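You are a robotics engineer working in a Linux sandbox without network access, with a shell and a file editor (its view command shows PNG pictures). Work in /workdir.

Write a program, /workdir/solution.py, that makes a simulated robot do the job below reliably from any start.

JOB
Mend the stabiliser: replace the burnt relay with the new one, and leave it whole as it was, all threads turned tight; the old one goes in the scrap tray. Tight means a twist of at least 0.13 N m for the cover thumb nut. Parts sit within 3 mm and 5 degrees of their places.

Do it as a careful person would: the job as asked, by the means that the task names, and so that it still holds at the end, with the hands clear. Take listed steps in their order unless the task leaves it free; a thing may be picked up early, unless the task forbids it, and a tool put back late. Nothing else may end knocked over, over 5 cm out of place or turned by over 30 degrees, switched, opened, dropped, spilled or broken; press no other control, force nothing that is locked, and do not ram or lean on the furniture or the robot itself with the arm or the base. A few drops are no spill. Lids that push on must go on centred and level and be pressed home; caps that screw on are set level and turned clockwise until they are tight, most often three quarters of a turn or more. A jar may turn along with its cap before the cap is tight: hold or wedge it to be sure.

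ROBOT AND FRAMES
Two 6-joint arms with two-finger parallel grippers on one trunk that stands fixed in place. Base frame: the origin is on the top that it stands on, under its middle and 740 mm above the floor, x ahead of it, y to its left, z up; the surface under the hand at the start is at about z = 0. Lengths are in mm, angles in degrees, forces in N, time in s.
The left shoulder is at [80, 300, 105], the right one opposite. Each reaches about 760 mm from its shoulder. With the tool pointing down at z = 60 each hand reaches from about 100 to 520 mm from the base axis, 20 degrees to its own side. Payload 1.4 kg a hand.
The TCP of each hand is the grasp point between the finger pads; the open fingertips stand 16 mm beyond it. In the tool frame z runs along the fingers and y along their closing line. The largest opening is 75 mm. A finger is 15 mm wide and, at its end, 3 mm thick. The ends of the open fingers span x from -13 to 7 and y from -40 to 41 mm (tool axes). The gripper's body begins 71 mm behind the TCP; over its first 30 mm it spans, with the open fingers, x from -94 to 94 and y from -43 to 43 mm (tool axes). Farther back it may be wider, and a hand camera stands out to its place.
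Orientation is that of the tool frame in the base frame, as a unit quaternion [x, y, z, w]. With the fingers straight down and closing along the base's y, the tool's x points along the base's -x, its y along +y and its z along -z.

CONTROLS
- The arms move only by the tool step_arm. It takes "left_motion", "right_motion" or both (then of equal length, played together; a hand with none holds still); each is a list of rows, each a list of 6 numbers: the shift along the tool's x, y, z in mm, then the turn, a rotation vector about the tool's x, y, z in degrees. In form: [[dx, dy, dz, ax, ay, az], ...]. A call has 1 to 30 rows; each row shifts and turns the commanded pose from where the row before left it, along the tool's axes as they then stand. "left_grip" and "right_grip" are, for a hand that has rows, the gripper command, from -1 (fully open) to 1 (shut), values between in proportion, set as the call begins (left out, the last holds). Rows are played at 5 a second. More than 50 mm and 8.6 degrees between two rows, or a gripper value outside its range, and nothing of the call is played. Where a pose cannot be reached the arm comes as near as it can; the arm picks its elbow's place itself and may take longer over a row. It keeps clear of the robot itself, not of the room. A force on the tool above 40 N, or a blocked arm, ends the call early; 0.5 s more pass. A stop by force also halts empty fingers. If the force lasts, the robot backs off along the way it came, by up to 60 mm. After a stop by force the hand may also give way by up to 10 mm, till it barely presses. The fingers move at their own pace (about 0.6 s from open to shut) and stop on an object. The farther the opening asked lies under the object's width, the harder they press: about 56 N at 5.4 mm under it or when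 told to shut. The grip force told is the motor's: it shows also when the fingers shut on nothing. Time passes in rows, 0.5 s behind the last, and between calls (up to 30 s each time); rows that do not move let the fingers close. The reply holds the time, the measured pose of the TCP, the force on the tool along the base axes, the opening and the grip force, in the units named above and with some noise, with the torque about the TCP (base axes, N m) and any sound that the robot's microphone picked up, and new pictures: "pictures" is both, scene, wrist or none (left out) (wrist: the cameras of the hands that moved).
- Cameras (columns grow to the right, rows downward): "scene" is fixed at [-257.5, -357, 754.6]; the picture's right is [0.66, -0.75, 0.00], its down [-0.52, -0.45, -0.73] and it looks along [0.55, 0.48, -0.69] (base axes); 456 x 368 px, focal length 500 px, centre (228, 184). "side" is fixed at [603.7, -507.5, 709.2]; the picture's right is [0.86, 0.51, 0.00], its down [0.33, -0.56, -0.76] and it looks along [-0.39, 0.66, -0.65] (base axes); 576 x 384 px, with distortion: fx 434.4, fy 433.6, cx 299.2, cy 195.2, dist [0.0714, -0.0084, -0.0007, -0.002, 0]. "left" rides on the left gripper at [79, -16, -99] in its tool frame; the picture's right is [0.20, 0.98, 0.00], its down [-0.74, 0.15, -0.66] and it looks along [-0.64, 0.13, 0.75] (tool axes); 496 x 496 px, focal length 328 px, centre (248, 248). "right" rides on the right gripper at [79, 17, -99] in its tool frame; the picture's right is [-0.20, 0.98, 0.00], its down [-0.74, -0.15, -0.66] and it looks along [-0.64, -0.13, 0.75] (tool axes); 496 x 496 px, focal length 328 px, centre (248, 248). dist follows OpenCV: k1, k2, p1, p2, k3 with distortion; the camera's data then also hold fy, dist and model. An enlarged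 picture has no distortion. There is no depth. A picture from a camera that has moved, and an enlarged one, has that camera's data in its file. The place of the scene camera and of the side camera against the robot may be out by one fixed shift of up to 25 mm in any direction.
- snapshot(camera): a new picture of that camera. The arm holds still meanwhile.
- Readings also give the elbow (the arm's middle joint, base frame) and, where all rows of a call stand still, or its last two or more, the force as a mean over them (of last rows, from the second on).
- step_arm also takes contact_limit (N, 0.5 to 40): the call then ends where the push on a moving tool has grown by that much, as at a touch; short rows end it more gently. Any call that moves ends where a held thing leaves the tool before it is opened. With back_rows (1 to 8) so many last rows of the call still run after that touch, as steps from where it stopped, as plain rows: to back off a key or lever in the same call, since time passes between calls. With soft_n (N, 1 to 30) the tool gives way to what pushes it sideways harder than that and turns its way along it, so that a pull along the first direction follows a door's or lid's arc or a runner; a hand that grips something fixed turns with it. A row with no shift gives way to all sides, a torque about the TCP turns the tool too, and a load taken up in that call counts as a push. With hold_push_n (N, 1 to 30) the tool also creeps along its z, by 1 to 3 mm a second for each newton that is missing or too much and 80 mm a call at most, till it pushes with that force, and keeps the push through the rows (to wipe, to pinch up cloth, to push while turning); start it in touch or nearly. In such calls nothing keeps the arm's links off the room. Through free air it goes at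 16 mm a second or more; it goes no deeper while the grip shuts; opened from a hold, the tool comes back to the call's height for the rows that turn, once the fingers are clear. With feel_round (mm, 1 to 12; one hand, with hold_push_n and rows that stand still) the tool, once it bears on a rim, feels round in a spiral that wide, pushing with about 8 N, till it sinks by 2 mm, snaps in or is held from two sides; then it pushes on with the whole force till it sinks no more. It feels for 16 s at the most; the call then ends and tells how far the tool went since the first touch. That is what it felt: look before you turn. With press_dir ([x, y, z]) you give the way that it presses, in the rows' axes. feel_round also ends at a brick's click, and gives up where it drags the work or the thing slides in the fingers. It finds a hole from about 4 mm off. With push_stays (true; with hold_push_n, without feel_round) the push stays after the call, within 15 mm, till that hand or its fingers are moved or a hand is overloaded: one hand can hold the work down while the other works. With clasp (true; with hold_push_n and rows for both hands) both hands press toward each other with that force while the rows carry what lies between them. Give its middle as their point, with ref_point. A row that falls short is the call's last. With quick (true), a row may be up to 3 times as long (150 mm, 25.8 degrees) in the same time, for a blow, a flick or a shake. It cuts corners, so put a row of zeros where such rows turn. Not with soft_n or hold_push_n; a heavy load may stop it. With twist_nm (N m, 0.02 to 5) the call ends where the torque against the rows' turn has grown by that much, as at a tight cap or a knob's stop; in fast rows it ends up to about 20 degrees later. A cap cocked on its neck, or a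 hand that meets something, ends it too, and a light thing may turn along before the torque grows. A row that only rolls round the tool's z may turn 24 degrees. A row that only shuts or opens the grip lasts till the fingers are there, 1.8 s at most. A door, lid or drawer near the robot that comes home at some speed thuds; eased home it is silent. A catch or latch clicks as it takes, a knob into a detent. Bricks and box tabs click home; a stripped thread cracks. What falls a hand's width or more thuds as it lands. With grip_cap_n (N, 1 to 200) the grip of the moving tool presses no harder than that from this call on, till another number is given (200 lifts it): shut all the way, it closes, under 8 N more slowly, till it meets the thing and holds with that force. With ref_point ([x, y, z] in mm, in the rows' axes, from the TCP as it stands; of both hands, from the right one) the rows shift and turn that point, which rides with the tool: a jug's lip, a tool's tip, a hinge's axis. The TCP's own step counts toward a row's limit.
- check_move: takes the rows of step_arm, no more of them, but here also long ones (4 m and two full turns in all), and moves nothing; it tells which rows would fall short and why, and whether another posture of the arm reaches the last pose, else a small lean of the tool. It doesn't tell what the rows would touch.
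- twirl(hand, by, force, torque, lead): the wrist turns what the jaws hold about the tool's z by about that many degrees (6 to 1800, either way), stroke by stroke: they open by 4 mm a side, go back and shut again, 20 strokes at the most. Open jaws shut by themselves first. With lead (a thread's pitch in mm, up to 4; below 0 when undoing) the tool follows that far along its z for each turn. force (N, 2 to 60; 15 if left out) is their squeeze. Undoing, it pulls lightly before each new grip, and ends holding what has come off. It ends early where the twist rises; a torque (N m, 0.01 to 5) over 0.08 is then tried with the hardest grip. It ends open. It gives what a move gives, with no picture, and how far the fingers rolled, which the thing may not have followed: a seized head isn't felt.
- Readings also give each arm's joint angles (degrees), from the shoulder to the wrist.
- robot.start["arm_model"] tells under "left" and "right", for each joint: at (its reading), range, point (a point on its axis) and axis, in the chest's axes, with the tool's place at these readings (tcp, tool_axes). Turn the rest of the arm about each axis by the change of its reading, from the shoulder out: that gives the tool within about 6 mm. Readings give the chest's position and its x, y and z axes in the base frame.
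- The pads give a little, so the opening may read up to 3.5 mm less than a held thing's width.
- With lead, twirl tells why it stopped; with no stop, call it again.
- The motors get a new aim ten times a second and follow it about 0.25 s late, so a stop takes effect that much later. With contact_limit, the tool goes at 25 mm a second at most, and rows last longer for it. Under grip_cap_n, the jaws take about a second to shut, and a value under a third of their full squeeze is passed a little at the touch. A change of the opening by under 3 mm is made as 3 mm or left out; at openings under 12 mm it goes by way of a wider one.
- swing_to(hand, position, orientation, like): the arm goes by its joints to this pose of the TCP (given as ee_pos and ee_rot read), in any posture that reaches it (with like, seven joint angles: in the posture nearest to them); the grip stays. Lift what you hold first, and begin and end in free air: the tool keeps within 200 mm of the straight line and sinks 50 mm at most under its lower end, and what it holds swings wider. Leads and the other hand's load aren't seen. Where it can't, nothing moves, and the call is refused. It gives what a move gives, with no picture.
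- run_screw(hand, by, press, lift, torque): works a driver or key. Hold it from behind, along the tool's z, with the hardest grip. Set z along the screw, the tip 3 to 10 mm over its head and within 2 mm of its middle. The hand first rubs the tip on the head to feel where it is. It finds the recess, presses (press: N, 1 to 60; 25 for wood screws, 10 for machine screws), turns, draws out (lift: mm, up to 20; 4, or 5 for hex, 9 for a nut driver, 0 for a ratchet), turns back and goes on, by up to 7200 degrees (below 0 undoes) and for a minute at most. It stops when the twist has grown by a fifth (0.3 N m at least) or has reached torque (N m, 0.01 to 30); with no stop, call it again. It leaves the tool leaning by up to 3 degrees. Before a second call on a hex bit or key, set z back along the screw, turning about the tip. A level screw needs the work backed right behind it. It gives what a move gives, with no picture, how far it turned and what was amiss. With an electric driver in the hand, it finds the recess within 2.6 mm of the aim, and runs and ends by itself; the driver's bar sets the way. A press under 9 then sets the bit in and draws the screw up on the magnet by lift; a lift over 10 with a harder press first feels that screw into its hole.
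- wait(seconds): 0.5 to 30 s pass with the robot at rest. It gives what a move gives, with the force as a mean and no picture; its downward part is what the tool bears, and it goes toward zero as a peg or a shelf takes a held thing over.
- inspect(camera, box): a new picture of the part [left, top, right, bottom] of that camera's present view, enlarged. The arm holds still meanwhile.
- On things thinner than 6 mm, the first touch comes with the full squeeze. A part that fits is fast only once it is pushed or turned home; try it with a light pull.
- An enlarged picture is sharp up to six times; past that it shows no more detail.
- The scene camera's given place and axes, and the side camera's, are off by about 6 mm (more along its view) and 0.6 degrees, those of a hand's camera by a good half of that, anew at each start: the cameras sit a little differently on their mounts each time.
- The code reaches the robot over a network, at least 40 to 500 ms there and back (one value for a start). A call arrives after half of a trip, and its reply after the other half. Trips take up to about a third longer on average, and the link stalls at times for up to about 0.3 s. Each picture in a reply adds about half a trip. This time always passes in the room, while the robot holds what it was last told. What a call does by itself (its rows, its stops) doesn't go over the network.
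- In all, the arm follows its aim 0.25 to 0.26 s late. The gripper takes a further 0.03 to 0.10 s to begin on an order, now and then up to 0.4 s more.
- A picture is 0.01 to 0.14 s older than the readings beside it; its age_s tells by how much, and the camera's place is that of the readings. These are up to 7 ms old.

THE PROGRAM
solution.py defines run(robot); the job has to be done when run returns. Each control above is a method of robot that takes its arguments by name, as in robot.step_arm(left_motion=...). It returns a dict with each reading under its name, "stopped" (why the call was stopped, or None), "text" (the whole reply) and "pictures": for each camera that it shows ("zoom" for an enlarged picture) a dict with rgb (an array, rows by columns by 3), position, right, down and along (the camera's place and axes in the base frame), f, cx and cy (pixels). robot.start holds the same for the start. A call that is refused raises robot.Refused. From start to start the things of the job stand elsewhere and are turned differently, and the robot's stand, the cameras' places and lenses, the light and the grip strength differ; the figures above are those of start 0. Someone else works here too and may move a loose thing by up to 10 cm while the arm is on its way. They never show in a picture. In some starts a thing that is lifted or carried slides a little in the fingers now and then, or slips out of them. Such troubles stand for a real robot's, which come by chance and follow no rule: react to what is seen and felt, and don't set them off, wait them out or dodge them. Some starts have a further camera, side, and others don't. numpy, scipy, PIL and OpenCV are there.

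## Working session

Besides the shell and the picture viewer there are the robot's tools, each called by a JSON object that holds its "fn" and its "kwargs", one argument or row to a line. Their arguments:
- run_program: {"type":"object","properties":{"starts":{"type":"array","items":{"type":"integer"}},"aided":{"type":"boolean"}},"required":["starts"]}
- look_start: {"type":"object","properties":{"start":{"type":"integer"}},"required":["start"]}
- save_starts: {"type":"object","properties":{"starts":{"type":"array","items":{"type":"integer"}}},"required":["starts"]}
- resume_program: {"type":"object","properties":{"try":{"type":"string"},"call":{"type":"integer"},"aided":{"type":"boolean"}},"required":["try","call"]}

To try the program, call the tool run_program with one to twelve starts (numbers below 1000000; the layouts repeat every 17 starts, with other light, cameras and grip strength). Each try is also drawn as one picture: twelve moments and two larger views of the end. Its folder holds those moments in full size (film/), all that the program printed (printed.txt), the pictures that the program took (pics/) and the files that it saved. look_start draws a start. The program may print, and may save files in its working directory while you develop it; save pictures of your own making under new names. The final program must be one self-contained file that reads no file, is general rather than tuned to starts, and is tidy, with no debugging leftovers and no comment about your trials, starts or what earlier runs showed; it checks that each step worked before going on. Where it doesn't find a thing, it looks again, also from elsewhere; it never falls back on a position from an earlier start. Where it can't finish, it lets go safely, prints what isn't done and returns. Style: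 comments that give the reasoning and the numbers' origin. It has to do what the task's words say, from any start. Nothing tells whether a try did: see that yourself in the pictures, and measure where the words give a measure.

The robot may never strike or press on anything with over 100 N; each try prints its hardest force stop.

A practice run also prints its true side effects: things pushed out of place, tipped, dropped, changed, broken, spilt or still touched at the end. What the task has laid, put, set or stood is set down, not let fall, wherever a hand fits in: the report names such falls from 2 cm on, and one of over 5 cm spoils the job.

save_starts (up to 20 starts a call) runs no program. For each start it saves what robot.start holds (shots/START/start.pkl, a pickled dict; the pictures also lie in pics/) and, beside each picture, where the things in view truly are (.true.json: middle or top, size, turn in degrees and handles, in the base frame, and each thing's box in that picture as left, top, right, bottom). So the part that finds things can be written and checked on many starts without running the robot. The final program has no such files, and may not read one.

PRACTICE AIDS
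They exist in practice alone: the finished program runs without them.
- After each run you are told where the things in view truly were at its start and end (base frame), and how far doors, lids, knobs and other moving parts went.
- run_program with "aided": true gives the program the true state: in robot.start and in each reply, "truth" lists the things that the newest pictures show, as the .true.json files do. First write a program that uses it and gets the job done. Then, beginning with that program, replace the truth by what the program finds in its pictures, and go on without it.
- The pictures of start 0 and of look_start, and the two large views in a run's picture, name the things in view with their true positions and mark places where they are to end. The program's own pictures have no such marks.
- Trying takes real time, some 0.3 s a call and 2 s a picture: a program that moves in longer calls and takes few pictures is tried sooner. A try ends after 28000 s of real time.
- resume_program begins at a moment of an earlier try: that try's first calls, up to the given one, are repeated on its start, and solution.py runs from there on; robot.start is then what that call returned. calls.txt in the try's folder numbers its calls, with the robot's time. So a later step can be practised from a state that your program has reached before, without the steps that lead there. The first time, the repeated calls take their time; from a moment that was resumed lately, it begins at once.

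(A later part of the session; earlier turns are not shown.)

```bash
cd /workdir && cat src/g_eyes.py
```

```text
# ----------------------------------------------------------- finding things

def settled(name, old, new):
    """The resting pose old, slid and turned on its level top as near to the pose new as it gets."""
    before, after = middle(name, old), middle(name, new)
    return shift(*after[:2]) @ spin(z=rotvec(new @ inv(old))[2]) @ shift(*-before[:2]) @ old


class Eyes:
    """Keeps track of where everything is. places holds where the parts belong in the stabiliser's
    frame, and fitted names those that are there."""

    def __init__(self, robot):
        self.room = Room()
        # The robot's mast leans back from a round foot on the origin.
        self.room.put("foot", np.eye(4), [((-47, -25, 0), (47, 25, 50)), ((-25, -47, 0), (25, 47, 50)),
                                          ((-38, -38, 0), (38, 38, 50)), ((-34, -34, 0), (34, 34, 120))])
        self.room.put("mast", shift(z=90) @ spin(y=-23), [((-24, -24, 0), (24, 24, 600))])
        self.arms = [Arm(robot, side, self.room, robot.start) for side in ("left", "right")]
        self.cameras = [Camera(robot, name) for name in ("scene", "side") if name in robot.start["pictures"]]
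        self.places = {"cover": np.eye(4), "burnt relay": SEAT}
        self.places.update({nut: pose(stud + COVER_TOP * EZ) for nut, stud in zip(NUTS, STUDS)})
        self.fitted, self.surveyed, self.spared = set(self.places), False, np.zeros(3)
        for arm in self.arms:
            self.room.put(arm.side, pose(arm.base), [((-38, -38, 0), (45, 38, 135)), ((-36, -100, 0), (36, 100, 3))])

    def other(self, arm):
        return self.arms[arm is self.arms[0]]

    def park(self, arm, yaw=18.0, tilt=22.0):
        goal = arm.solve(arm.facing(arm.base + 190 * bearing(arm.mirror * yaw) + 230 * EZ, tilt))[0]
        if abs(goal - arm.q).max() > 5:
            arm.go(goal)

    def park_both(self, first):
        """Where one arm bars the other's way, it has to go first."""
        try:
            self.park(first)
        except Stuck:
            self.park(self.other(first))
            self.park(first)
        self.park(self.other(first))

    def home(self, name):
        return self.room["chassis"] @ self.places[name]

    def put(self, name, T):
        """Notes a thing's place. The stabiliser takes its parts with it."""
        if name == "cover" and name in self.fitted:
            name, T = "chassis", T @ inv(self.places[name])
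        self.room.put(name, T)
        if name == "chassis":
            for part in self.fitted:
                self.room.put(part, self.home(part))

    def outside(self):
        """What shows of the stabiliser."""
        return "cover" if "cover" in self.fitted else "chassis"

    # -- fitting shapes

    def fit(self, view, name, T, own):
        """Fits a thing that is expected at T; own says how far off it may be, in base axes."""
        nuts = [i for i, nut in enumerate(NUTS) if nut in self.fitted]
        skip = ("chassis", *self.fitted) if name in self.fitted and "relay" not in name else (name,)
        skip = {*skip} - {"cover"} | {name}

        def shape(eye):
            edges = cover_shape(eye, nuts) if name == "cover" else SHAPES[name](eye)
            return edges[self.room.in_sight(carry(T, edges[:, :3]), place(view.T), skip, view.camera)]

        return fit_edges([view], shape, T, seen_from(view, T, *view.camera.doubt, own))

    def close_up(self, camera, name, T, mm):
        """A picture of the thing. Enlarged to under 0.2 mm a pixel, it would show the knurls and
        bevels that the shapes leave out."""
        return camera.look(middle(name, T), max(50, size(name) + 3 * mm + camera.doubt[0]))

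    def confirm(self, camera, name, mm=3.0, degrees=3.0):
        """Corrects the place of a thing at rest, and returns its pose as this camera sees it."""
        guess = self.room[name]
        fit = self.fit(self.close_up(camera, name, guess, mm), name, guess, [mm, mm, 0.3, 0.3, 0.3, degrees])
        if fit.merit > 0.45:
            self.put(name, settled(name, guess, fit.T))
            return fit.T
        if fit.count < 30:
            return guess
        raise Lost(name, "doesn't show in its place")

    def visit(self, target, distance, elevation=(45, 85), azimuth=(-180, 180), skip=(), first=None):
        """Takes an empty hand to where it sees the target, the nearer one if it can, and returns it."""
        for arm in sorted(self.arms, key=lambda arm: (arm is not first, norm(target - arm.base))):
            postures = arm.viewpoints(target, distance, elevation, azimuth, skip=(*skip, "arms"))
            if len(postures) and not arm.held:
                if not self.other(arm).held:
                    self.park(self.other(arm))
                arm.go(postures[0], grip=75)
                return arm
        return None

    def study(self, name, first=None, azimuth=(-180, 180)):
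        """Has a close look at a thing, and returns the camera that it was had with."""
        target, distance = middle(name, self.room[name]) + 15 * EZ, np.array([130, 220]) + size(name) / 2
        skip = ("chassis", *self.fitted) if name == self.outside() else (name,)
        camera = self.visit(target, distance, azimuth=azimuth, skip=skip, first=first) or self.cameras[0]
        if name == "tray" or "relay" in name and self.room[name][2, 2] < 0.9:
            # From afar, the ends and sides of these are easily taken for each other.
            low = carry(self.room[name], corners(*BOXES[name][0]))[:, 2].min()
            fit, guess = self.identify(camera, name, vector(*target[:2], low))
            if fit.merit > 0.5:
                self.put(name, guess)
        self.confirm(camera, name, 5, 5)
        return camera

    def read_key(self, name, first=None):
        """A relay's outline is the same whichever way its key faces. Only the white marks on its
        top tell, which are bluer than amber, brown or black."""
        x, y = grid(np.arange(-15.5, 16), np.arange(-15.5, 16))
        white = np.any([(x > low[0]) & (y > low[1]) & (x < high[0]) & (y < high[1]) for low, high in MARKS[name]], 0)
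        for azimuth in (-180, 180), (-180, 0), (0, 180):
            camera = self.study(name, first, azimuth)
            view, guesses = self.close_up(camera, name, self.room[name], 0), self.room[name] @ spin(z=[0, 90, 180, 270])
            uv = view.project(carry(guesses, vector(x, y, RELAY_TOP)))
            match = np.array([np.corrcoef(blue, white)[0, 1] for blue in view.colour(uv)[..., 2]])
            if view.shows(uv).all() and match.max() > np.sort(match)[-2] + 0.15:
                self.put(name, guesses[match.argmax()])
                return
        raise Stuck(f"the key of the {name} can't be made out")

    # -- searching

    def likely_spots(self, view, name):
        """Places where a thing of this colour could rest, the likeliest first."""
        for other in (*NUTS, "new relay", "burnt relay"):
            if other in self.room:
                view.hide(carry(self.room[other], corners(*BOXES[other][0])))
        x, y = np.meshgrid(np.arange(-60, 640, 4.0), np.arange(-640, 641, 4.0), indexing="ij")
        tops = self.room.top(vector(x, y).reshape(-1, 3))
        if name == "cover" and name in self.fitted:
            tops[:, 2] = COVER_BOX[0][2]
        points = tops + middle(name, stances(name)[0]) * (1.5 if name in ("cover", "chassis") else 1)
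        uv = view.project(points)
        shown = view.shows(uv)
        shown[shown] = self.room.in_sight(points[shown], place(view.T), looker=view.camera)
        if shown.sum() < 100:
            return np.zeros((0, 3))
        colour = np.log(view.colour(uv.reshape(x.shape + (2,))).reshape(-1, 3) + 12)
        red, green, blue = (colour - np.median(colour[shown], 0)).T
        usual, scatter = TINTS[name]
        off = (vector(red - green, blue - green, (red + green + blue) / 3) - usual) / scatter
        like = ndimage.gaussian_filter((shown * np.exp(-0.5 * (off ** 2).sum(1))).reshape(x.shape), size(name) / 12)
        peak = ((like == ndimage.maximum_filter(like, int(size(name) / 2))) & (like > 0.06)).ravel()
        return tops[peak][np.argsort(-like.ravel()[peak])][:3]

    def identify(self, camera, name, spot):
        """The best fit of a thing in any of its stances around the spot, and that stance."""
        guesses = pose(spot) @ stances(name)
        if name == "new relay" and "holder" in self.room and norm(spot - place(self.room["holder"])) < 50:
            guesses = np.concatenate([guesses, self.room["holder"] @ STAND @ spin(z=[0, 30, 60])])
        mm = 4 + size(name) / 7
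        view = self.close_up(camera, name, guesses[0], mm)
        fits = [self.fit(view, name, T, [mm, mm, 0.5, 0.5, 0.5, 9]) for T in guesses]
        k = np.argmax([fit.merit for fit in fits])
        guess = settled(name, guesses[k], fits[k].T)
        return self.fit(view, name, guess, [3, 3, 0.5, 0.5, 0.5, 3]), guess

    def lookouts(self, near=None):
        """The fixed cameras, then the hands: around the place near, and then over the whole table.
        Until the tall things have been found, the hands only turn inward where they are parked."""
        yield from self.cameras
        if not self.surveyed:
            for arm in self.arms:
                for yaw, tilt in (-30, 22), (-25, 50):
                    self.park(arm, yaw, tilt)
                    yield arm
                self.park(arm)
            return
        targets = vector(*grid((330, 100), (230, 0, -230, 450, -450)))
        sides = [(-180, 180)] * len(targets)
        if near is not None:
            targets = [near * [1, 1, 0]] * 3 + sorted(targets, key=lambda p: norm(p - near))
            sides = [(-180, -60), (60, 180), (-60, 60)] + sides
        for target, side in zip(targets, sides):
            arm = self.visit(self.room.top(target[None])[0] + 20 * EZ, (240, 380), (55, 88), side)
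            if arm:
                yield arm

    def find(self, name):
        """Searches for a thing, from more and more places."""
        parts = ["chassis", *self.fitted] if name == self.outside() else [name]
        known = {part: self.room.things[part] for part in parts if part in self.room}
        for camera in self.lookouts(place(known[name][0]) if name in known else None):
            # Where the thing was must not hide it; but the arms still keep clear of that place.
            for part in known:
                self.room.take(part)
            for spot in self.likely_spots(camera.look(), name):
                fit, guess = self.identify(camera, name, spot)
                if fit.merit > 0.58:
                    T = settled(name, guess, fit.T)
                    if name == "cover" and name in known and T[:3, 0] @ known[name][0][:3, 0] < 0:
                        T = T @ spin(z=180)
                    self.put(name, T)
                    return
            self.room.things.update(known)
        raise Stuck(f"the {name} can't be found")

    def find_leaflet(self, views):
        """Tries every place from which the leaflet would face the robot for light paper inside its
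        border and none outside. 22 mm to either side allow for the cameras' errors."""
        x, y, yaw = grid(np.arange(240, 640, 14), np.arange(-420, 421, 14), np.arange(-48, 49, 6))
        poses = shift(x, y) @ spin(z=yaw) @ LEAFLET_LEAN
        border, score = leaflet_shape(None)[::5], np.zeros(len(poses))
        for view in views:
            light = np.log(ndimage.grey_closing(view.rgb.mean(2), 9) + 12)
            rings = []
            for way in (22, 8, -22, -45):
                uv = view.project(carry(poses, border[:, :3] + way * border[:, 6:9]))
                u, v = np.clip(uv, 0, [view.w - 1, view.h - 1]).astype(int).transpose(2, 0, 1)
                rings.append(np.where(view.shows(uv), light[v, u], np.nan))
            step = np.fmax(*rings[:2]) - np.fmax(*rings[2:])
            front = carry(inv(poses), place(view.T))[:, 2] > 0
            score += front * np.nansum(np.clip((step - 0.1) / 0.4, -1, 1), 1)
        return poses[score.argmax()]

    def put_leaflet(self, T, margin):
        """The board, and the prop behind it."""
        side, top = LEAFLET[0] / 2 + margin, LEAFLET[1] + margin
        self.room.put("leaflet", T, [((-side, -margin, -30), (side, top, margin)), ((-side, 60, -170), (side, 200, 0))])

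    # -- getting to know the room

    def calibrate_arms(self):
        """Shows each hand's camera the closed stabiliser from seven very different postures."""
        sights = []
        for arm in self.arms:
            visited, good, arm.doubt = [], 0, (8.0, 2.5)
            while good < 7:
                if len(visited) - good > 3:
                    raise Lost("cover", "doesn't show in its place")
                S = self.room["chassis"]
                postures = arm.viewpoints(place(S) + 110 * EZ, (170, 270) if good else (230, 330), (30, 88),
                                          skip=("chassis", *self.fitted))
                if not len(postures):
                    raise Stuck(f"the {arm.side} hand gets no sight of the stabiliser")
                if visited:
                    novelty = norm((postures[:, None] - visited) * [1, 1, 1, 1, 1, 0.6], axis=2).min(1)
                    postures = postures[np.argsort(-novelty)[len(postures) // 8:]]
                arm.go(postures[0])
                visited.append(arm.q)
                view, mm = arm.look(), 1 if sights else 15
                fit = self.fit(view, "cover", S, [mm, mm, 0, 0, 0, 1 if sights else 3])
                if fit.merit > 0.6:
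                    sights.append((arm, view, fit))
                    S, misses = calibrate(sights, S)
                    self.put("chassis", S)
                    arm.doubt, good = (4.0, 1.0), good + 1
            arm.doubt = (1.0, 0.25)
            self.park(arm)
        if np.median(misses) > 1.5:
            raise Lost("cover", "moved while it was being measured")

    def survey(self):
        """Finds the tall things roughly, and then sets all cameras right by the stabiliser."""
        # No loose thing is higher than a lying relay.
        self.room.table = 35.0
        for arm in self.arms:
            for height in (150, 120, 180):
                arm.move(arm.facing(arm.base + [200, arm.mirror * 60, height]), tries=1)
                if arm.find_mount():
                    break
            self.park(arm)
        self.find("cover")
        self.put_leaflet(self.find_leaflet([camera.look() for camera in self.lookouts()]), 35)
        self.calibrate_arms()
        S = self.room["chassis"]
        for camera in self.cameras:
            fit = self.fit(self.close_up(camera, "cover", S, 5), "cover", S, np.zeros(6))
            if fit.merit > 0.6:
                camera.error, camera.doubt = S @ inv(fit.T) @ camera.error, (2.0, 0.2)
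        views = [camera.look() for camera in self.lookouts()]
        leaflet = self.find_leaflet(views)
        fit = fit_edges(views, leaflet_shape, leaflet, seen_from(views[0], leaflet, 1, 0.1, [15, 15, 0, 0, 0, 4]))
        self.put_leaflet(*(fit.T, 6) if fit.merit > 0.35 else (leaflet, 25))
        self.surveyed = True

    def find_parts(self):
        names = ("holder", "tray", "new relay")
        for name in names:
            if name not in self.room:
                self.find(name)
        for name in names:
            self.study(name)
        self.room.table = 0.0
```

```bash
cd /workdir && cat src/h_hands.py
```

```text
# ---------------------------------------------------------------- handling

def relay_grasps():
    """A relay is taken by either pair of faces, from its top or at any slant. Best is a grasp whose
    TCP is 5 mm short of the axis, 29 mm up the case: the fingertips then stay off the table when it
    lies. The others are for cramped places, and cost a fee."""
    yaw, slant, kind = grid(range(0, 360, 90), range(-180, 180, 10), range(4))
    height, short, fee = np.array([(29, 5, 0), (16, 5, 2), (26, 13, 2), (26, 22, 4)], float)[kind.astype(int)].T
    return tool_pose(vector(z=height), yaw, slant) @ shift(z=-short), fee


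# Grasps are poses of the tool in the thing's own axes. A nut is taken with the fingertips 3 mm
# over its underside. The wrist can't point straight down at the height to which the cover has to
# be lifted, so its handle is taken at a slant.
GRASPS = {"cover": (tool_pose(146 * EZ, *grid((-90, 90), range(0, 51, 5))), 0),
          **dict.fromkeys(NUTS, (tool_pose(19 * EZ, np.arange(0, 360, 15)), 0)),
          **dict.fromkeys(("new relay", "burnt relay"), relay_grasps())}
# Heights of a part over its place: where it is clear of everything, where it first meets what it
# fits into, and below which it must have gone in.
HEIGHTS = {"cover": (125, 27, 3), **dict.fromkeys(NUTS, (32, 11, 8)),
           **dict.fromkeys(("new relay", "burnt relay"), (50, 14, 8.5))}
# Where a part doesn't go in, it is aimed again, and then around that aim.
SEARCH = np.vstack([np.zeros((2, 3)), 1.5 * bearing(np.array([0, 180, 90, 270])), 3 * bearing(np.arange(45, 360, 90))])


class Hands(Eyes):
    """Picks things up, sets them down and puts them into each other."""

    def hold(self, arm, name, grasp):
        arm.held, arm.grasp = name, grasp
        arm.load = carry_balls(inv(grasp), balls_of(BOXES[name], 25 if name == "cover" else 8))
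        self.room.take(name)

    def let_go(self, arm):
        name = arm.held
        self.room.put(name, self.home(name) if name in self.fitted else arm.T @ inv(arm.grasp))
        arm.empty()
        arm.rest(3, grip=GRIPS[name][1])

    def check_hold(self, arm):
        """Finds how the thing sits in the fingers now. The pads fix its middle and its faces, but
        it can slide and turn between them."""
        name = arm.held
        view = self.close_up(arm, name, arm.T @ inv(arm.grasp), 3)
        A = np.kron(np.eye(2), arm.grasp[:3, :3])
        A[:3, 3:] = np.cross(place(arm.grasp), A[:3, :3].T).T * np.pi / 180
        fits = [fit_edges([view], SHAPES[name], view.tool @ inv(arm.grasp), A @ np.diag(np.square(slide)) @ A.T)
                for slide in ([1.5, 0.6, 1.5, 0.7, 2, 0.7], [6, 0.6, 6, 0.7, 10, 0.7])]
        fit = fits[1] if fits[1].merit > fits[0].merit + 0.1 else fits[0]
        if fit.merit > 0.45:
            self.hold(arm, name, inv(fit.T) @ view.tool)

    def pick(self, arm, name, grasp):
        """Comes down on the thing, looks at it from there and shuts the jaws on it."""
        self.park(self.other(arm))
        arm.go(arm.nearest(shift(z=40) @ self.room[name] @ grasp), grip=GRIPS[name][1])
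        T = self.confirm(arm, name) @ grasp
        arm.move(shift(z=30) @ T, tries=1)
        arm.move(shift(z=13) @ T, tries=1)
        if arm.lower(T, 1.5, 6) > 4:
            raise Lost(name, "was in the fingers' way")
        T = self.confirm(arm, name, 1.0, 1.0) @ grasp
        arm.rest(3, grip=0, grip_cap_n=200)
        if abs(arm.opening - GRIPS[name][0]) > 3:
            raise Lost(name, f"isn't between the jaws, which read {arm.opening:.0f} mm")
        # The jaws have centred it and squared it up.
        self.hold(arm, name, grasp @ screw(unscrew(inv(T) @ arm.T) * [1, 0, 1, 0, 1, 0]))

    def lift(self, arm, by=40.0):
        """Straight up. With a load it goes in stages, each of which steers it back over its place."""
        start = arm.T
        for z in [z for z in (8, 16, 26, 40, 60, 90) if z < by - 5 and arm.held] + [by]:
            arm.move(shift(z=z) @ start, tries=1, mm=10)

    def carry_over(self, arm, goal, height):
        arm.go(arm.nearest(shift(z=height) @ goal @ arm.grasp), 0.7)
        self.check_hold(arm)

    def set_down(self, arm, goal):
        """Lowers what the hand holds to the pose goal until it rests, and lets go."""
        name = arm.held
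        self.carry_over(arm, goal, 40)
        arm.move(shift(z=12) @ goal @ arm.grasp, tries=2)
        if arm.lower(goal @ arm.grasp, -5, 4, 3) > 8:
            raise Stuck(f"something is in the way of the {name}")
        self.let_go(arm)
        self.room.put(name, settled(name, goal, self.room[name]))
        self.lift(arm)

    def insert(self, arm, base, local):
        """Lowers what the hand holds into its place local on the thing base, and returns that
        pose as the hand's camera sees it."""
        name = arm.held
        clear, rim, inside = HEIGHTS[name]
        self.carry_over(arm, self.room[base] @ local, clear)
        goal = self.confirm(arm, base) @ local
        for offset in SEARCH:
            arm.move(shift(z=rim + 14) @ pose(offset) @ goal @ arm.grasp, mm=10)
            self.check_hold(arm)
            goal = self.confirm(arm, base, 1.0, 1.0) @ local
            # The pins of a relay need up to 10 N.
            if arm.lower(pose(offset) @ goal @ arm.grasp, inside, 12, rim) <= inside:
                return goal
        raise Stuck(f"the {name} doesn't go in")

    # -- choosing grasps and places

    def costs(self, arm, name, places, grasps):
        """What speaks against each grasp of the thing at each of these places."""
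        tools = places[:, None] @ grasps
        usable = (abs(tools[..., 2, 1]) < 0.3) & (tools[..., 2, 2] < -0.3)
        cost = np.full(usable.shape, np.inf)
        cost[usable] = arm.cost(tools[usable], GRIPS[name][1], (name,))
        return cost

    def rests(self, name, step):
        """Free places on the table for the thing, and how much each is in the way of other work.
        The cover has few places to go to, so the other things leave one of them free."""
        stance = stances(name)[0]
        radius = norm(carry(stance, corners(*BOXES[name][0]))[:, :2], axis=1).max()
        x, y = grid(np.arange(100, 501, step), np.arange(-500, 501, step))
        space = self.room.gap(np.c_[x, y, np.full((len(x), 2), (20, radius))][:, None], (name, "table"))
        if name != "cover" and "cover" in self.fitted:
            space = np.minimum(space, norm(vector(x, y) - self.spared, axis=1) - radius - size("cover"))
        free = space > 25
        places = shift(x[free], y[free])[:, None] @ spin(z=np.arange(0, 360, 20)) @ stance
        return places.reshape(-1, 4, 4), np.repeat(np.maximum(size(name) / 2 + 75 - space[free], 0) / 25, 18)

    def stands(self):
        return self.room["holder"] @ STAND @ spin(z=np.arange(0, 360, 15))

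    def put_aside(self, arm):
        """Sets what the hand holds on the table, or the new relay in its holder."""
        name = arm.held
        rests, cramped = self.rests(name, 50)
        ways, falls = layings(name)
        places, cost = (rests[:, None] @ ways).reshape(-1, 4, 4), np.add.outer(cramped, falls / 4).ravel()
        if name == "new relay":
            places, cost = np.concatenate([places, self.stands()]), np.r_[cost, np.full(24, -1)]
        cost += self.costs(arm, name, places, arm.grasp[None])[:, 0]
        cost += norm(arm.solve(places @ arm.grasp)[0] - arm.q, axis=1) / 100
        if not np.isfinite(cost.min()):
            raise Stuck(f"there is no place for the {name}")
        self.leave(arm, places[cost.argmin()])

    def leave(self, arm, goal):
        """Leaves what the hand holds at that pose, and sees how it has come to rest."""
        name = arm.held
        if name == "new relay" and goal[2, 2] > 0.99:
            self.stand_up(arm, inv(self.room["holder"]) @ goal)
        else:
            self.set_down(arm, goal)
        if "relay" in name:
            self.examine(name, arm)
        else:
            self.confirm(arm, name)

    def cost_table(self, name, places, wanted):
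        """The costs by place, arm and grasp, for the grasps that are wanted of each arm."""
        cost = np.full((len(places),) + wanted.shape, np.inf)
        for k, arm in enumerate(self.arms):
            cost[:, k, wanted[k]] = self.costs(arm, name, places, GRASPS[name][0][wanted[k]])
        return cost

    def next_move(self, name, toll):
        """The arm and grasp that the thing is to be taken with, and where it then has to be set
        down to be taken anew (None if it needn't). toll(arm, grasps) tells what speaks against
        holding it so in the end. The plan is made backward from there: the new relay may be stood
        in its holder, twice if need be, and before that anything may be turned on the table."""
        grasps, fees = GRASPS[name]
        ahead = np.array([toll(arm, grasps) for arm in self.arms]) + fees
        every = np.ones(ahead.shape, bool)
        here, stops = self.cost_table(name, self.room[name][None], every)[0], np.zeros(ahead.shape + (4, 4))

        def stop_at(places, cost, wanted):
            through = self.cost_table(name, places, wanted) + fees + cost[:, None, None] + 3
            better = through.min(0, initial=np.inf) < ahead
            if better.any():
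                stops[better], ahead[better] = places[through.argmin(0)[better]], through.min(0)[better]

        def onward(places):
            return (self.cost_table(name, places, np.isfinite(ahead)) + ahead).min((1, 2))

        for _ in range(2 * (name == "new relay")):
            if (here + ahead).min() > 15:
                stop_at(self.stands(), onward(self.stands()), every)
        if (here + ahead).min() > 15:
            rests, cramped = self.rests(name, 100)
            rest = onward(rests) + cramped / 2 + norm(place(rests) - place(self.room[name]), axis=1) / 150
            rests, rest = rests[np.isfinite(rest)], rest[np.isfinite(rest)]
            for way, fall in zip(*layings(name)):
                if fall < 1 or (here + ahead).min() > 25:
                    stop_at(rests @ way, rest + fall / 4, np.isfinite(here))
        k, g = np.unravel_index((here + ahead).argmin(), here.shape)
        if not np.isfinite(here + ahead)[k, g]:
            raise Stuck(f"no hand can take the {name} to its place")
        return self.arms[k], grasps[g], stops[k, g] if stops[k, g].any() else None

    def fetch(self, name, toll):
        """Returns the arm that holds the thing, free of everything, in a grasp that toll allows."""
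        for _ in range(6):
            arm, grasp, stop = self.next_move(name, toll)
            self.pick(arm, name, grasp)
            height = HEIGHTS[name][0] if name in self.fitted else 40
            self.fitted.discard(name)
            self.lift(arm, height)
            if stop is None:
                return arm
            self.leave(arm, stop)
        raise Stuck(f"the {name} can't be got into the right grasp")

    def empty_hands(self):
        for arm in self.arms:
            if arm.held:
                self.put_aside(arm)

    def examine(self, name, first=None):
        if name == "new relay" and self.room[name][2, 2] > 0.9:
            self.read_key(name, first)
        else:
            self.study(name, first)

    def stand_up(self, arm, local):
        name, goal = arm.held, self.insert(arm, "holder", local)
        arm.lower(goal @ arm.grasp, -3, 4, 3)
        self.let_go(arm)
        self.room.put(name, settled(name, self.room["holder"] @ local, self.room[name]))
        self.lift(arm)

    def retreat(self):
        """Takes the hands out of the work and parks them. They keep what they have lifted."""
        for arm in sorted(self.arms, key=lambda arm: not arm.held):
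            arm.ease()
            if arm.held in self.fitted:
                self.let_go(arm)
            elif not arm.held and arm.opening > 3:
                arm.rest(3, grip=max(arm.opening + 10, 38))
        for arm in self.arms:
            if arm.gap(arm.q) < 20:
                self.lift(arm, HEIGHTS[arm.held][0] if arm.held else 40)
        self.park_both(self.arms[0])
```

```bash
cd /workdir && cat src/k_job.py src/z_dbg.py
```

```text
# ----------------------------------------------------------------- the job

class Job(Hands):
    """Each step can be begun again after retreat(), whatever came of the attempt before."""

    # -- the thumb nuts

    def nut_rolls(self, arm, name):
        """The widest range through which this hand can roll while it stands upright on the nut."""
        rolls, centre = np.arange(-116, 117, 4.0), place(self.home(name)) + 20 * EZ
        q = arm.nearest(arm.facing(centre, 0, rolls))
        T = arm.true_pose(q)
        free = (arm.gap(q, GRIPS[name][1], ("cover", "chassis", *NUTS, "arms")) > 8) & (abs(q[:, 5]) < arm.high[5] - 5)
        runs, n = ndimage.label(free & (between(T[:, :3, 2], -EZ) < 4) & (norm(place(T) - centre, axis=1) < 1.5))
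        best = max((rolls[runs == k + 1] for k in range(n)), key=len, default=[0])
        return best[0], best[-1]

    def nut_toll(self, arm, name):
        low, high = self.nut_rolls(arm, name)
        return (224 - high + low + 0.2 * norm(place(self.home(name)) - arm.base)) / 40 if high - low > 60 else np.inf

    def stroke(self, arm, name, centre, start, end, squeeze=200, **options):
        """Takes the nut anew with the hand rolled to start, and turns it to end. While the nut
        is held the hand isn't steered by its readings, which would bend the stud's way."""
        arm.roll(start, GRIPS[name][1])
        arm.move(arm.facing(centre, 0, start), tol=1.2, tries=2)
        stopped = arm.roll(end, 0, grip_cap_n=squeeze, **options)
        if abs(arm.opening - GRIPS[name][0]) > 3:
            arm.rest(2, grip=GRIPS[name][1])
            self.confirm(arm, "cover")
            self.fitted.discard(name)
            raise Lost(name, "isn't on its stud")
        return stopped

    def undo(self, name):
        """The thread has a pitch of 1 mm and is about six turns long."""
        if name not in self.fitted:
            return self.clear_away(name)
        arm = min(self.arms, key=lambda arm: self.nut_toll(arm, name))
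        if not np.isfinite(self.nut_toll(arm, name)):
            raise Stuck(f"no hand can turn the {name}")
        low, high = self.nut_rolls(arm, name)
        roll, centre = np.clip(0, low, high), place(self.home(name)) + 20 * EZ
        self.spare_a_place()
        self.park(self.other(arm))
        arm.go(arm.nearest(arm.facing(centre + 28 * EZ, 0, roll)), grip=GRIPS[name][1])
        for height in (22, 0):
            centre = carry(self.confirm(arm, "cover", 2, 1), STUDS[NUTS.index(name)] + (COVER_TOP + 20) * EZ)
            arm.move(arm.facing(centre + height * EZ, 0, roll), tries=2)
        for turns in np.arange(0, 9, (high - low) / 360):
            self.stroke(arm, name, centre + min(turns, 6) * EZ, high, low)
            if turns > 4.5:
                # A nut that is still on its thread holds the hand back from a pull of 14 mm.
                before = arm.T
                arm.lean(14 * EZ)
                if arm.T[2, 3] > before[2, 3] + 4:
                    self.fitted.discard(name)
                    self.hold(arm, name, tool_pose(20 * EZ, 0))
                    self.lift(arm, 16)
                    return self.put_aside(arm)
                arm.lean(-14 * EZ)
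        raise Stuck(f"the {name} doesn't come off")

    def clear_away(self, name):
        """Sets a thing on the table if it has fallen on something else."""
        if middle(name, self.room[name])[2] > size(name) + 10:
            self.put_aside(self.fetch(name, lambda arm, grasps: np.zeros(len(grasps))))

    def screw_on(self, name):
        if name in self.fitted:
            self.undo(name)
        arm = self.fetch(name, lambda arm, grasps: np.full(len(grasps), self.nut_toll(arm, name)))
        low, high = self.nut_rolls(arm, name)
        seat = pose(STUDS[NUTS.index(name)] + COVER_TOP * EZ)
        held = arm.facing(place(self.home(name)), 0, np.clip(-40, low, high)) @ inv(arm.grasp)
        goal = self.insert(arm, "cover", seat @ spin(z=heading((inv(self.room["cover"]) @ held)[:3, 0])))
        self.fitted.add(name)
        self.let_go(arm)
        centre, turns, friction = place(goal) + 20 * EZ, 0.0, []
        while True:
            if turns > 9:
                raise Stuck(f"the {name} doesn't take its thread")
            # A grip of 30 N slips at 0.1 to 0.3 N m, which spares the thread if the stop comes late.
            stopped = self.stroke(arm, name, centre + max(4 - turns, 0) * EZ, low, high, 30, twist_nm=0.12)
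            turns += max(arm.rolled() - low, 60) / 360
            if not stopped:
                friction.append(arm.torque[2])
            elif turns > 3 and self.tighten(arm, name, centre, np.clip(-60, low, high), np.median(friction)):
                break
        arm.rest(2, grip=GRIPS[name][1])
        self.lift(arm, 30)
        seat = self.confirm(arm, "cover") @ seat
        fit = self.fit(self.close_up(arm, name, seat, 3), name, seat, [0.5, 0.5, 3, 1, 1, 0])
        if fit.merit > 0.5 and fit.T[2, 3] > seat[2, 3] + 2:
            raise Stuck(f"the {name} is tight before it is down")

    def tighten(self, arm, name, centre, roll, friction):
        """Twists by 0.21 N m more than the free nut took, which is 1.6 times what is asked. The
        steps get so short that the wrist's spring can't overshoot that by much."""
        self.stroke(arm, name, centre, roll, roll)
        for _ in range(25):
            missing = friction + 0.21 - arm.torque[2]
            if missing < 0:
                return True
            arm.lean((0, 0, 0), -np.clip(1 + missing / 0.07, 0, 4) * EZ)
        return False

    # -- the cover

    def cover_toll(self, arm, grasps):
        """The cover catches on the studs unless it stays level all the way up."""
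        home = self.home("cover")
        level = arm.solve(shift(z=HEIGHTS["cover"][0]) @ home @ grasps)[1] > 3
        cost = self.costs(arm, "cover", home[None], grasps)[0] + (between(grasps[:, :3, 2], -EZ) / 45) ** 2
        return np.where(level, cost, np.inf)

    def cover_rests(self, arm, grasps):
        """Places on the table, and what speaks against taking the cover off to each in each grasp."""
        places, cramped = self.rests("cover", 50)
        return places, self.costs(arm, "cover", places, grasps) + cramped[:, None] + self.cover_toll(arm, grasps)

    def spare_a_place(self):
        (places, left), (_, right) = (self.cover_rests(arm, GRASPS["cover"][0]) for arm in self.arms)
        if len(places):
            self.spared = place(places[np.minimum(left, right).min(1).argmin()]) * [1, 1, 0]

    def take_cover_off(self):
        if "cover" in self.fitted:
            self.put_aside(self.fetch("cover", lambda *hand: self.cover_rests(*hand)[1].min(0, initial=np.inf)))

    def look_inside(self):
        """Closed, the stabiliser looks the same from both sides; now it shows which is which.
        The new relay's key has to face as the burnt one's does."""
        camera, guesses = self.study("chassis"), self.room["chassis"] @ spin(z=np.array([0, 180]))
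        view = self.close_up(camera, "chassis", guesses[0], 3)
        same, turned = (self.fit(view, "chassis", T, [2, 2, 0, 0, 0, 1]).merit for T in guesses)
        if turned > same + 0.04:
            self.places.update({name: spin(z=180) @ self.places[name] for name in ("cover", *NUTS)})
            self.put("chassis", guesses[1])
        self.read_key("burnt relay")
        quarters = np.round(heading((inv(self.room["chassis"]) @ self.room["burnt relay"])[:3, 0]) / 90)
        self.places["new relay"] = self.places["burnt relay"] = SEAT @ spin(z=90 * quarters)

    def put_cover_on(self):
        if "cover" in self.fitted:
            self.take_cover_off()
        # The hand's camera won't see past the cover, so it has its look at the chassis first.
        self.study("chassis", self.next_move("cover", self.cover_toll)[0])
        arm = self.fetch("cover", self.cover_toll)
        goal = self.insert(arm, "chassis", self.places["cover"])
        self.fitted.add("cover")
        arm.lower(goal @ arm.grasp, -4, 5, 3)
        self.let_go(arm)
        self.lift(arm)
        self.study("cover", arm)

    # -- the relays

    def tray_costs(self, arm, grasps):
        """Poses that leave the burnt relay lying in the middle of the tray's floor, and what speaks
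        against each in each grasp."""
        ways, falls = layings("burnt relay")
        T = self.room["tray"] @ shift(z=4) @ spin(z=np.arange(0, 360, 15)[:, None]) @ stances("burnt relay")[0] @ ways
        T = T.reshape(-1, 4, 4)
        return T, self.costs(arm, "burnt relay", T, grasps) + np.tile(falls, 24)[:, None] / 8

    def tray_pose(self, arm):
        poses, cost = self.tray_costs(arm, arm.grasp[None])
        if not np.isfinite(cost.min()):
            raise Stuck(f"the {arm.side} hand doesn't reach into the tray")
        return poses[cost.argmin()]

    def hold_down_pose(self, arm, leap):
        """Where the shut fingers can press on the transformer or on the bare strip before it, clear
        of the other arm's postures, so that the stabiliser stands the hardest pull. By itself it tips
        over its far end at 2.7 N m and over its back at 1.9 N m."""
        low = np.array([(2, 0, CORE_BOX[1][2], -70, 0, -110), (-52, -65, CHASSIS_BOX[1][2], -70, 0, -110)] * 4000)
        x, y, z, yaw, tilt, roll = (low + rng.uniform(0, 1, low.shape) * [12, 50, 0, 140, 65, 220]).T
        y[1::2] += rng.uniform(0, 50, 4000)
        tip = carry(self.room["chassis"], vector(x, y, z + 8))
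        T = tool_pose(tip, heading(tip - arm.base) + yaw, tilt, roll) @ shift(z=-16)
        q = arm.solve(T)[0]
        force = np.minimum(0.85 * arm.strength(q), 24)
        stands = np.minimum((2700 + force * (96 - y)) / (96 - SOCKET[1]), (1900 + force * (64 - x)) / (64 - SOCKET[0]))
        cost = arm.cost(T, 0) + np.maximum(36 - stands, 0) / 3 + (tilt / 60) ** 2
        order = np.argsort(cost)[:np.isfinite(cost).sum()]
        for free in np.array_split(order, 20):
            for read in (False, True):
                others = np.concatenate(self.other(arm).balls(leap, 40, read), -2).reshape(-1, 4)
                free = free[ball_gap(np.concatenate(arm.balls(q[free], 0, read), -2), others) > 22] if len(free) else free
            if len(free):
                return cost[free[0]], T[free[0]], force[free[0]]
        return np.inf, None, None

    def socket_toll(self, arm, grasps):
        """A relay is pulled and pushed only in a deep grasp from near its top, by a strong arm."""
        seat, slant = self.home("new relay"), between(grasps[:, :3, 2], -EZ)
        firm = (slant < 42) & (norm(place(grasps) - 33 * EZ, axis=1) < 4.5)
        firm &= arm.solve(shift(z=HEIGHTS["new relay"][0] + 15) @ seat @ grasps)[1] > 0
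        name = "burnt relay" if "burnt relay" in self.fitted else "new relay"
        weak = (36 - arm.strength(arm.solve(seat @ grasps)[0])) / 2
        return np.where(firm, self.costs(arm, name, seat[None], grasps)[0] + (slant / 35) ** 2 + weak, np.inf)

    def plan_pull(self):
        """The arm that pulls, its grasp, and the pose and force with which the other holds down."""
        seat, grasps, plans = self.home("burnt relay"), GRASPS["burnt relay"][0], []
        for arm in self.arms:
            cost = self.socket_toll(arm, grasps)
            for g in np.argsort(cost)[:min(5, np.isfinite(cost).sum())]:
                # When the relay comes free, the arm springs up to its command.
                q = arm.solve(seat @ grasps[g])[0]
                leap = np.linspace(q, arm.wound(q, [0, 0, -arm.strength(q), 0, 0, 0]), 4)
                more, *press = self.hold_down_pose(self.other(arm), leap)
                more += min(self.tray_costs(arm, grasps[g, None])[1].min(), 12) / 2
                more += 3 * (arm.slack(leap[-1]) < 0) + 10 * (arm.gap(leap, 40, ("burnt relay", "arms")).min() < 2)
                plans.append((cost[g] + more, arm, grasps[g], *press))
        cost, *plan = min(plans, key=lambda plan: plan[0], default=(np.inf,))
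        if not np.isfinite(cost):
            raise Stuck("no hand reaches the burnt relay")
        return plan

    def pull(self):
        """The socket holds the relay with more than the 18 N that tip the stabiliser, so one hand
        holds that down while the other pulls."""
        if "burnt relay" not in self.fitted:
            return
        arm, grasp, press, force = self.plan_pull()
        helper = self.other(arm)
        self.pick(arm, "burnt relay", grasp)
        helper.go(helper.nearest(shift(z=25) @ press), grip=0)
        helper.move(shift(z=5) @ press, tries=2)
        helper.lower(press, -15, 3, 5)
        start = arm.T
        for n in range(24):
            for _ in range(4):
                if helper.force[2] < force - 2.5:
                    helper.bear(force)
            # The pull grows slowly, so that the leap is no larger than it has to be. At the most
            # that the arm may pull, it rocks the plug as well.
            arm.bear(-36, 7 if arm.force[2] > -10 else 2.5, 0.5 * bearing(90 * n) * (n > 14))
            risen = arm.T[2, 3] - start[2, 3]
            if risen > 14 and arm.force[2] > -10:
                break
            if risen > 20 or n == 23:
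                raise Stuck("the burnt relay doesn't come out")
        self.fitted.discard("burnt relay")
        helper.ease()
        self.lift(helper, 30)
        arm.move(shift(z=max(risen, HEIGHTS["burnt relay"][0])) @ start, tries=1)
        self.park_both(helper)

    def scrap(self):
        arm = max(self.arms, key=lambda arm: bool(arm.held))
        if not arm.held or self.tray_costs(arm, arm.grasp[None])[1].min() > 15:
            self.empty_hands()
            arm = self.fetch("burnt relay", lambda *hand: self.tray_costs(*hand)[1].min(0))
        self.carry_over(arm, self.tray_pose(arm), 60)
        self.confirm(arm, "tray", 5, 5)
        self.set_down(arm, self.tray_pose(arm))
        self.check_tray(arm)

    def check_tray(self, first=None):
        """The burnt relay is dark where the tray is bright red, and covers a fifth of it."""
        tray = self.room["tray"]
        camera = self.visit(place(tray) + 30 * EZ, (170, 260), (60, 88), skip=("burnt relay",), first=first) or self.cameras[0]
        points = carry(self.confirm(camera, "tray", 5, 5), vector(*grid(range(-40, 41, 3), range(-50, 51, 3)), 21))
        view = self.close_up(camera, "tray", tray, 5)
        uv = view.project(points)
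        red = view.colour(uv[view.shows(uv)])[:, 0]
        if (red < 0.5 * np.percentile(red, 75)).mean() < 0.1:
            raise Lost("burnt relay", "isn't in the tray")

    def plug(self):
        name = "new relay"
        if name in self.fitted:
            arm = min(self.arms, key=lambda arm: self.socket_toll(arm, GRASPS[name][0]).min())
            self.pick(arm, name, GRASPS[name][0][self.socket_toll(arm, GRASPS[name][0]).argmin()])
            goal = self.confirm(arm, "chassis") @ self.places[name]
        else:
            self.examine(name)
            arm = self.fetch(name, self.socket_toll)
            goal = self.insert(arm, "chassis", self.places[name])
            self.fitted.add(name)
        arm.sounds.clear()
        for _ in range(14):
            if arm.bear(44, 4) or "snap" in arm.sounds:
                break
        arm.ease()
        height = (arm.T @ inv(arm.grasp))[2, 3] - goal[2, 3]
        self.let_go(arm)
        self.lift(arm)
        if "snap" not in arm.sounds and height > 1.2:
            raise Stuck("the new relay doesn't snap home")
        self.confirm(arm, name, 1, 1)

    # -- the whole

    def steps(self):
        return [("survey the table", self.survey), ("find the parts", self.find_parts),
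                *((f"undo the {nut}", lambda nut=nut: self.undo(nut)) for nut in NUTS),
                ("take the cover off", self.take_cover_off), ("look inside", self.look_inside),
                ("pull the burnt relay", self.pull), ("put it in the scrap tray", self.scrap),
                ("plug the new relay in", self.plug), ("put the cover on", self.put_cover_on),
                *((f"tighten the {nut}", lambda nut=nut: self.screw_on(nut)) for nut in NUTS),
                ("clear the hands", self.retreat)]

    def recover(self, trouble):
        for arm in self.arms:
            arm.mishaps = np.vstack([arm.mishaps, arm.q])
        self.retreat()
        if isinstance(trouble, Lost) and self.surveyed:
            name = self.outside() if trouble.name in ("chassis", *self.fitted) else trouble.name
            self.find(name)
            self.study(name)
        # The burnt relay can go on to the tray; anything else is taken anew.
        if "burnt relay" in self.room:
            self.empty_hands()

    def attempt(self, step, tries=6):
        """Whether the step could be done. Whatever stops it, the hands draw back and begin anew."""
        trouble = None
        for _ in range(tries):
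            try:
                if trouble:
                    self.recover(trouble)
                step()
                return True
            except Exception as error:
                trouble = error
                print(f"Trouble: {trouble}.")
        return False

    def give_up(self):
        """Sets down what the hands hold; where they find no place for it, on what is under them."""
        if not self.attempt(lambda: (self.retreat(), self.empty_hands(), self.retreat()), 2):
            for arm in self.arms:
                if arm.held:
                    self.attempt(lambda: (arm.lower(shift(z=-400) @ arm.T, 0, 4, 400), self.let_go(arm)), 1)
            self.attempt(self.retreat, 1)


def run(robot):
    job = Job(robot)
    steps = job.steps()
    for k, (_, step) in enumerate(steps):
        if not job.attempt(step):
            job.give_up()
            print("Not done:", ", ".join(words for words, _ in steps[k:]) + ".")
            return
    print("Done.")

import pickle,time,sys,traceback
np.set_printoptions(precision=1,suppress=True,linewidth=190)
import builtins
LF=[]
def print(*a,loud=False,**k):
    if not LF:LF.append(open('log.txt','w'))
    k.pop('file',None)
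    if a and isinstance(a[0],str) and a[0].startswith('Trouble'):
        e=sys.exc_info()[1];a=(a[0]+' @'+'/'.join(f.name for f in traceback.extract_tb(e.__traceback__)[1:])[-70:],)
        if not isinstance(e,Stuck):builtins.print(traceback.format_exc(limit=-3));builtins.print(traceback.format_exc(),file=LF[0])
    builtins.print(*a,**k,file=LF[0],flush=True)
    if loud or a and isinstance(a[0],str) and a[0].startswith(('Trouble','NOT','== END','Not done','Done')):builtins.print(LAST.get('t'),*[x[:130] if isinstance(x,str) else x for x in a],**k)
CF=[]
LOG=[];VERB=2;RESUME=None;STOP=None;CALLS=[0];LAST={};TRUTH={}
class Proxy:
    def __init__(s,robot,start=None):s.r=robot;s.start=start or robot.start;s.Refused=robot.Refused
    def __getattr__(s,k):
        f=getattr(s.r,k)
        def g(**kw):
            r=f(**kw);CALLS[0]+=1;LAST.update({k:r[k] for k in r if k!='pictures'})
            for t in r.get('truth',[]):
                if 'centre' in t:TRUTH[t['name']+(str(int(t['centre'][1]>TRUTH.get('voltage stabiliser',{'centre':[0,0]})['centre'][1])) if 'nut' in t['name'] else '')]=dict(t,t=r.get('t',LAST.get('t')))
            if not CF:CF.append(open('steps.txt','w'))
            if k=='step_arm':
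                sd=[x for x in('left','right') if x+'_motion' in kw]
                builtins.print(CALLS[0],r['t'],stack()[-50:],*[f"{x[0]} n{len(kw[x+'_motion'])} p{r[x+'_ee_pos']} f{r[x+'_force']} o{r[x+'_opening']} q{np.round(r[x+'_joint angles']).astype(int)}" for x in sd],'|',' / '.join(l for l in r['text'].split('\n') if not l.startswith(('left_','right_','t:','chest','truth')))[:260],file=CF[0],flush=True)
            if k=='step_arm' and (r.get('stopped') or r.get('heard')):print('   !',r['t'],(r.get('stopped') or '')[:120],r.get('heard') or '',stack())
            return r
        return g
def stack():
    f=sys._getframe(1);o=[]
    while f:
        if f.f_code.co_filename==stack.__code__.co_filename and f.f_code.co_name not in('g','stack','w','run','attempt','<lambda>','<listcomp>','fit_edges','fit','play','trace','follow'):o.append(f.f_code.co_name)
        f=f.f_back
    return '/'.join(o[::-1])
def keep(tag,v,**k):
    LOG.append(dict(tag=tag,jpg=cv2.imencode('.png',np.uint8(np.clip(v.rgb+.5,0,255)))[1] if not LOG or LOG[-1].get('id')!=id(v) else None,id=id(v),f=v.f,c=v.c,T=v.T,hidden=np.packbits(v.hidden),tool=getattr(v,'tool',None),t=LAST.get('t'),**k));HOLD[:]=[v]
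HOLD=[]
def dump(): pickle.dump(LOG,open('log.pkl','wb'))
_fit=fit_edges
def fit_edges(views,shape,T,spread,search=True):
    f=_fit(views,shape,T,spread,search);fr=sys._getframe(1);name=''
    while fr and not name:name=fr.f_locals.get('name','');fr=fr.f_back
    st=stack()
    for v in views:keep(st+':'+str(name),v,fit=f.T,guess=T,spread=spread,quality=f.quality,count=f.count,edges=shape(carry(inv(f.T),place(v.T))).astype(np.float32))
    if VERB>2 or VERB>1 and 'identify' not in st and 'calibrate' not in st:print(f'   [{len(LOG)-1}]',st[-48:],name,round(f.quality,2),f.count,unscrew(inv(T)@f.T))
    return f
def wrap_method(cls,name,after):
    f=getattr(cls,name)
    def w(self,*a,**k):
        r=f(self,*a,**k);after(self,r,*a,**k);return r
    setattr(cls,name,w)
TN={'new relay':'new relay','burnt relay':'burnt relay','holder':'relay holder','tray':'scrap tray','cover':'stabiliser cover','chassis':'voltage stabiliser'}
def tr(n):
    t=TRUTH.get(TN.get(n,n));return (t['centre'],t['yaw'],t['tilt']) if t else ''
wrap_method(Eyes,'find',lambda s,r,n:print('  found',n,LAST['t'],middle(n,s.room[n]),round(float(heading(s.room[n][:3,2 if abs(s.room[n][2,2])<.5 else 0]))),'truth',tr(n)))
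wrap_method(Eyes,'identify',lambda s,r,c,n,spot:VERB>1 and print(f'   [{len(LOG)-1}] identify',getattr(c,'name',None) or c.side,n,spot,round(r[0].merit,2),r[0].count))
wrap_method(Eyes,'put_leaflet',lambda s,r,T,m:print('  leaflet',carry(T@inv(LEAFLET_LEAN),[94,0,0]),round(float(heading(T[:3,0]))),'truth',tr('leaflet')))
wrap_method(Eyes,'calibrate_arms',lambda s,r:print('  S',unscrew(s.room['chassis']),tr('chassis'),*[a.errors for a in s.arms],*[place(inv(a.given_mount)@a.mount) for a in s.arms]))
wrap_method(Arm,'lower',lambda s,r,T,*a:VERB>1 and print('   lower',stack()[-30:],a,unscrew(T@inv(s.T))[3:],place(s.T)-place(T),s.force))
_cc=np.corrcoef
def _c(a,b):
    r=_cc(a,b);print(f'   key {r[0,1]:.2f}',end='');return r
np.corrcoef=_c
wrap_method(Eyes,'read_key',lambda s,r,n,*a:print(' ->',n,round(float(heading(s.room[n][:3,0]))),tr(n)))
wrap_method(Job,'tighten',lambda s,r,a,n,c,roll,fr:print('  tight',r,round(fr,2),a.torque[2],a.opening,round(a.rolled()-roll)))
wrap_method(Job,'stroke',lambda s,r,a,n,c,*x,**k:VERB>1 and print('   stroke',x,place(a.T)-c,a.force,a.torque[2],a.opening,round(a.rolled()),[t['centre'][2] for k,t in TRUTH.items() if 'nut' in k][:0]))
def gs(g):return f'b{between(g[:3,2],-EZ):.0f} {place(g)}'
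wrap_method(Hands,'next_move',lambda s,r,n,t:print('  move',n,r[0].side,gs(r[1]),None if r[2] is None else place(r[2])))
wrap_method(Hands,'set_down',lambda s,r,a,g:print('  set down',place(g),round(float(between(g[:3,2],EZ)))))
wrap_method(Job,'plan_pull',lambda s,r:print('  pull',r[0].side,gs(r[1]),carry(inv(s.room['chassis'])@r[2],16*EZ),between(r[2][:3,2],-EZ).round(),round(r[3])))
def _lean(s,r,*a):
    st=stack()
    if VERB>1:print('   bear',st[-20:],s.side[0],place(s.T),s.force,s.torque*10,s.opening,np.array([a.force[2] for a in s.room.arms if a is not s]))
wrap_method(Arm,'bear',_lean)
_fl=Eyes.find_leaflet
def _fl2(s,views):
    for v in views:keep('leaflet0',v)
    return _fl(s,views)
Eyes.find_leaflet=_fl2
def state(job):
    return dict(start=job.arms[0].robot.start,things=dict(job.room.things),table=job.room.table,calls=CALLS[0],rng=rng.bit_generator.state,
      arms=[{k:v for k,v in a.__dict__.items() if k in('errors','mount','load','held','grasp','doubt','mishaps')} for a in job.arms],
      cams=[(c.error,c.doubt) for c in job.cameras],more={k:(v.copy() if hasattr(v,'copy') else v) for k,v in job.__dict__.items() if k not in('robot','room','arms','cameras')})
def restore(robot,st):
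    j=Job(Proxy(robot,st['start']));j.room.things=st['things'];j.room.table=st['table'];CALLS[0]=st['calls'];rng.bit_generator.state=st['rng']
    for a,d in zip(j.arms,st['arms']):a.__dict__.update(d);a.set_errors(a.errors);a.note(robot.start)
    for c,(e,d) in zip(j.cameras,st['cams']):c.error,c.doubt=e,d
    LAST['t']=robot.start['t'];j.__dict__.update(st['more']);return j
def run(robot):
    states={};k0=0;LAST['t']=0
    if RESUME:
        import glob
        k0=RESUME[1];job=restore(robot,pickle.load(open(glob.glob(f'/workdir/runs/{RESUME[0]}*/states.pkl')[0],'rb'))[k0])
    else:job=Job(Proxy(robot))
    steps=job.steps();t0=time.time()
    try:
        for k,(words,step) in list(enumerate(steps))[k0:STOP]:
            states[k]=state(job);print(f'== {k} {words} call {CALLS[0]} t {LAST["t"]} real {time.time()-t0:.0f}')
            if not job.attempt(step,TRIES):
                print('NOT DONE',words);job.give_up();return
        states[k+1]=state(job);print(f'== END call {CALLS[0]} t {LAST["t"]} real {time.time()-t0:.0f}')
    finally:dump();pickle.dump(states,open('states.pkl','wb'))
TRIES=5
```

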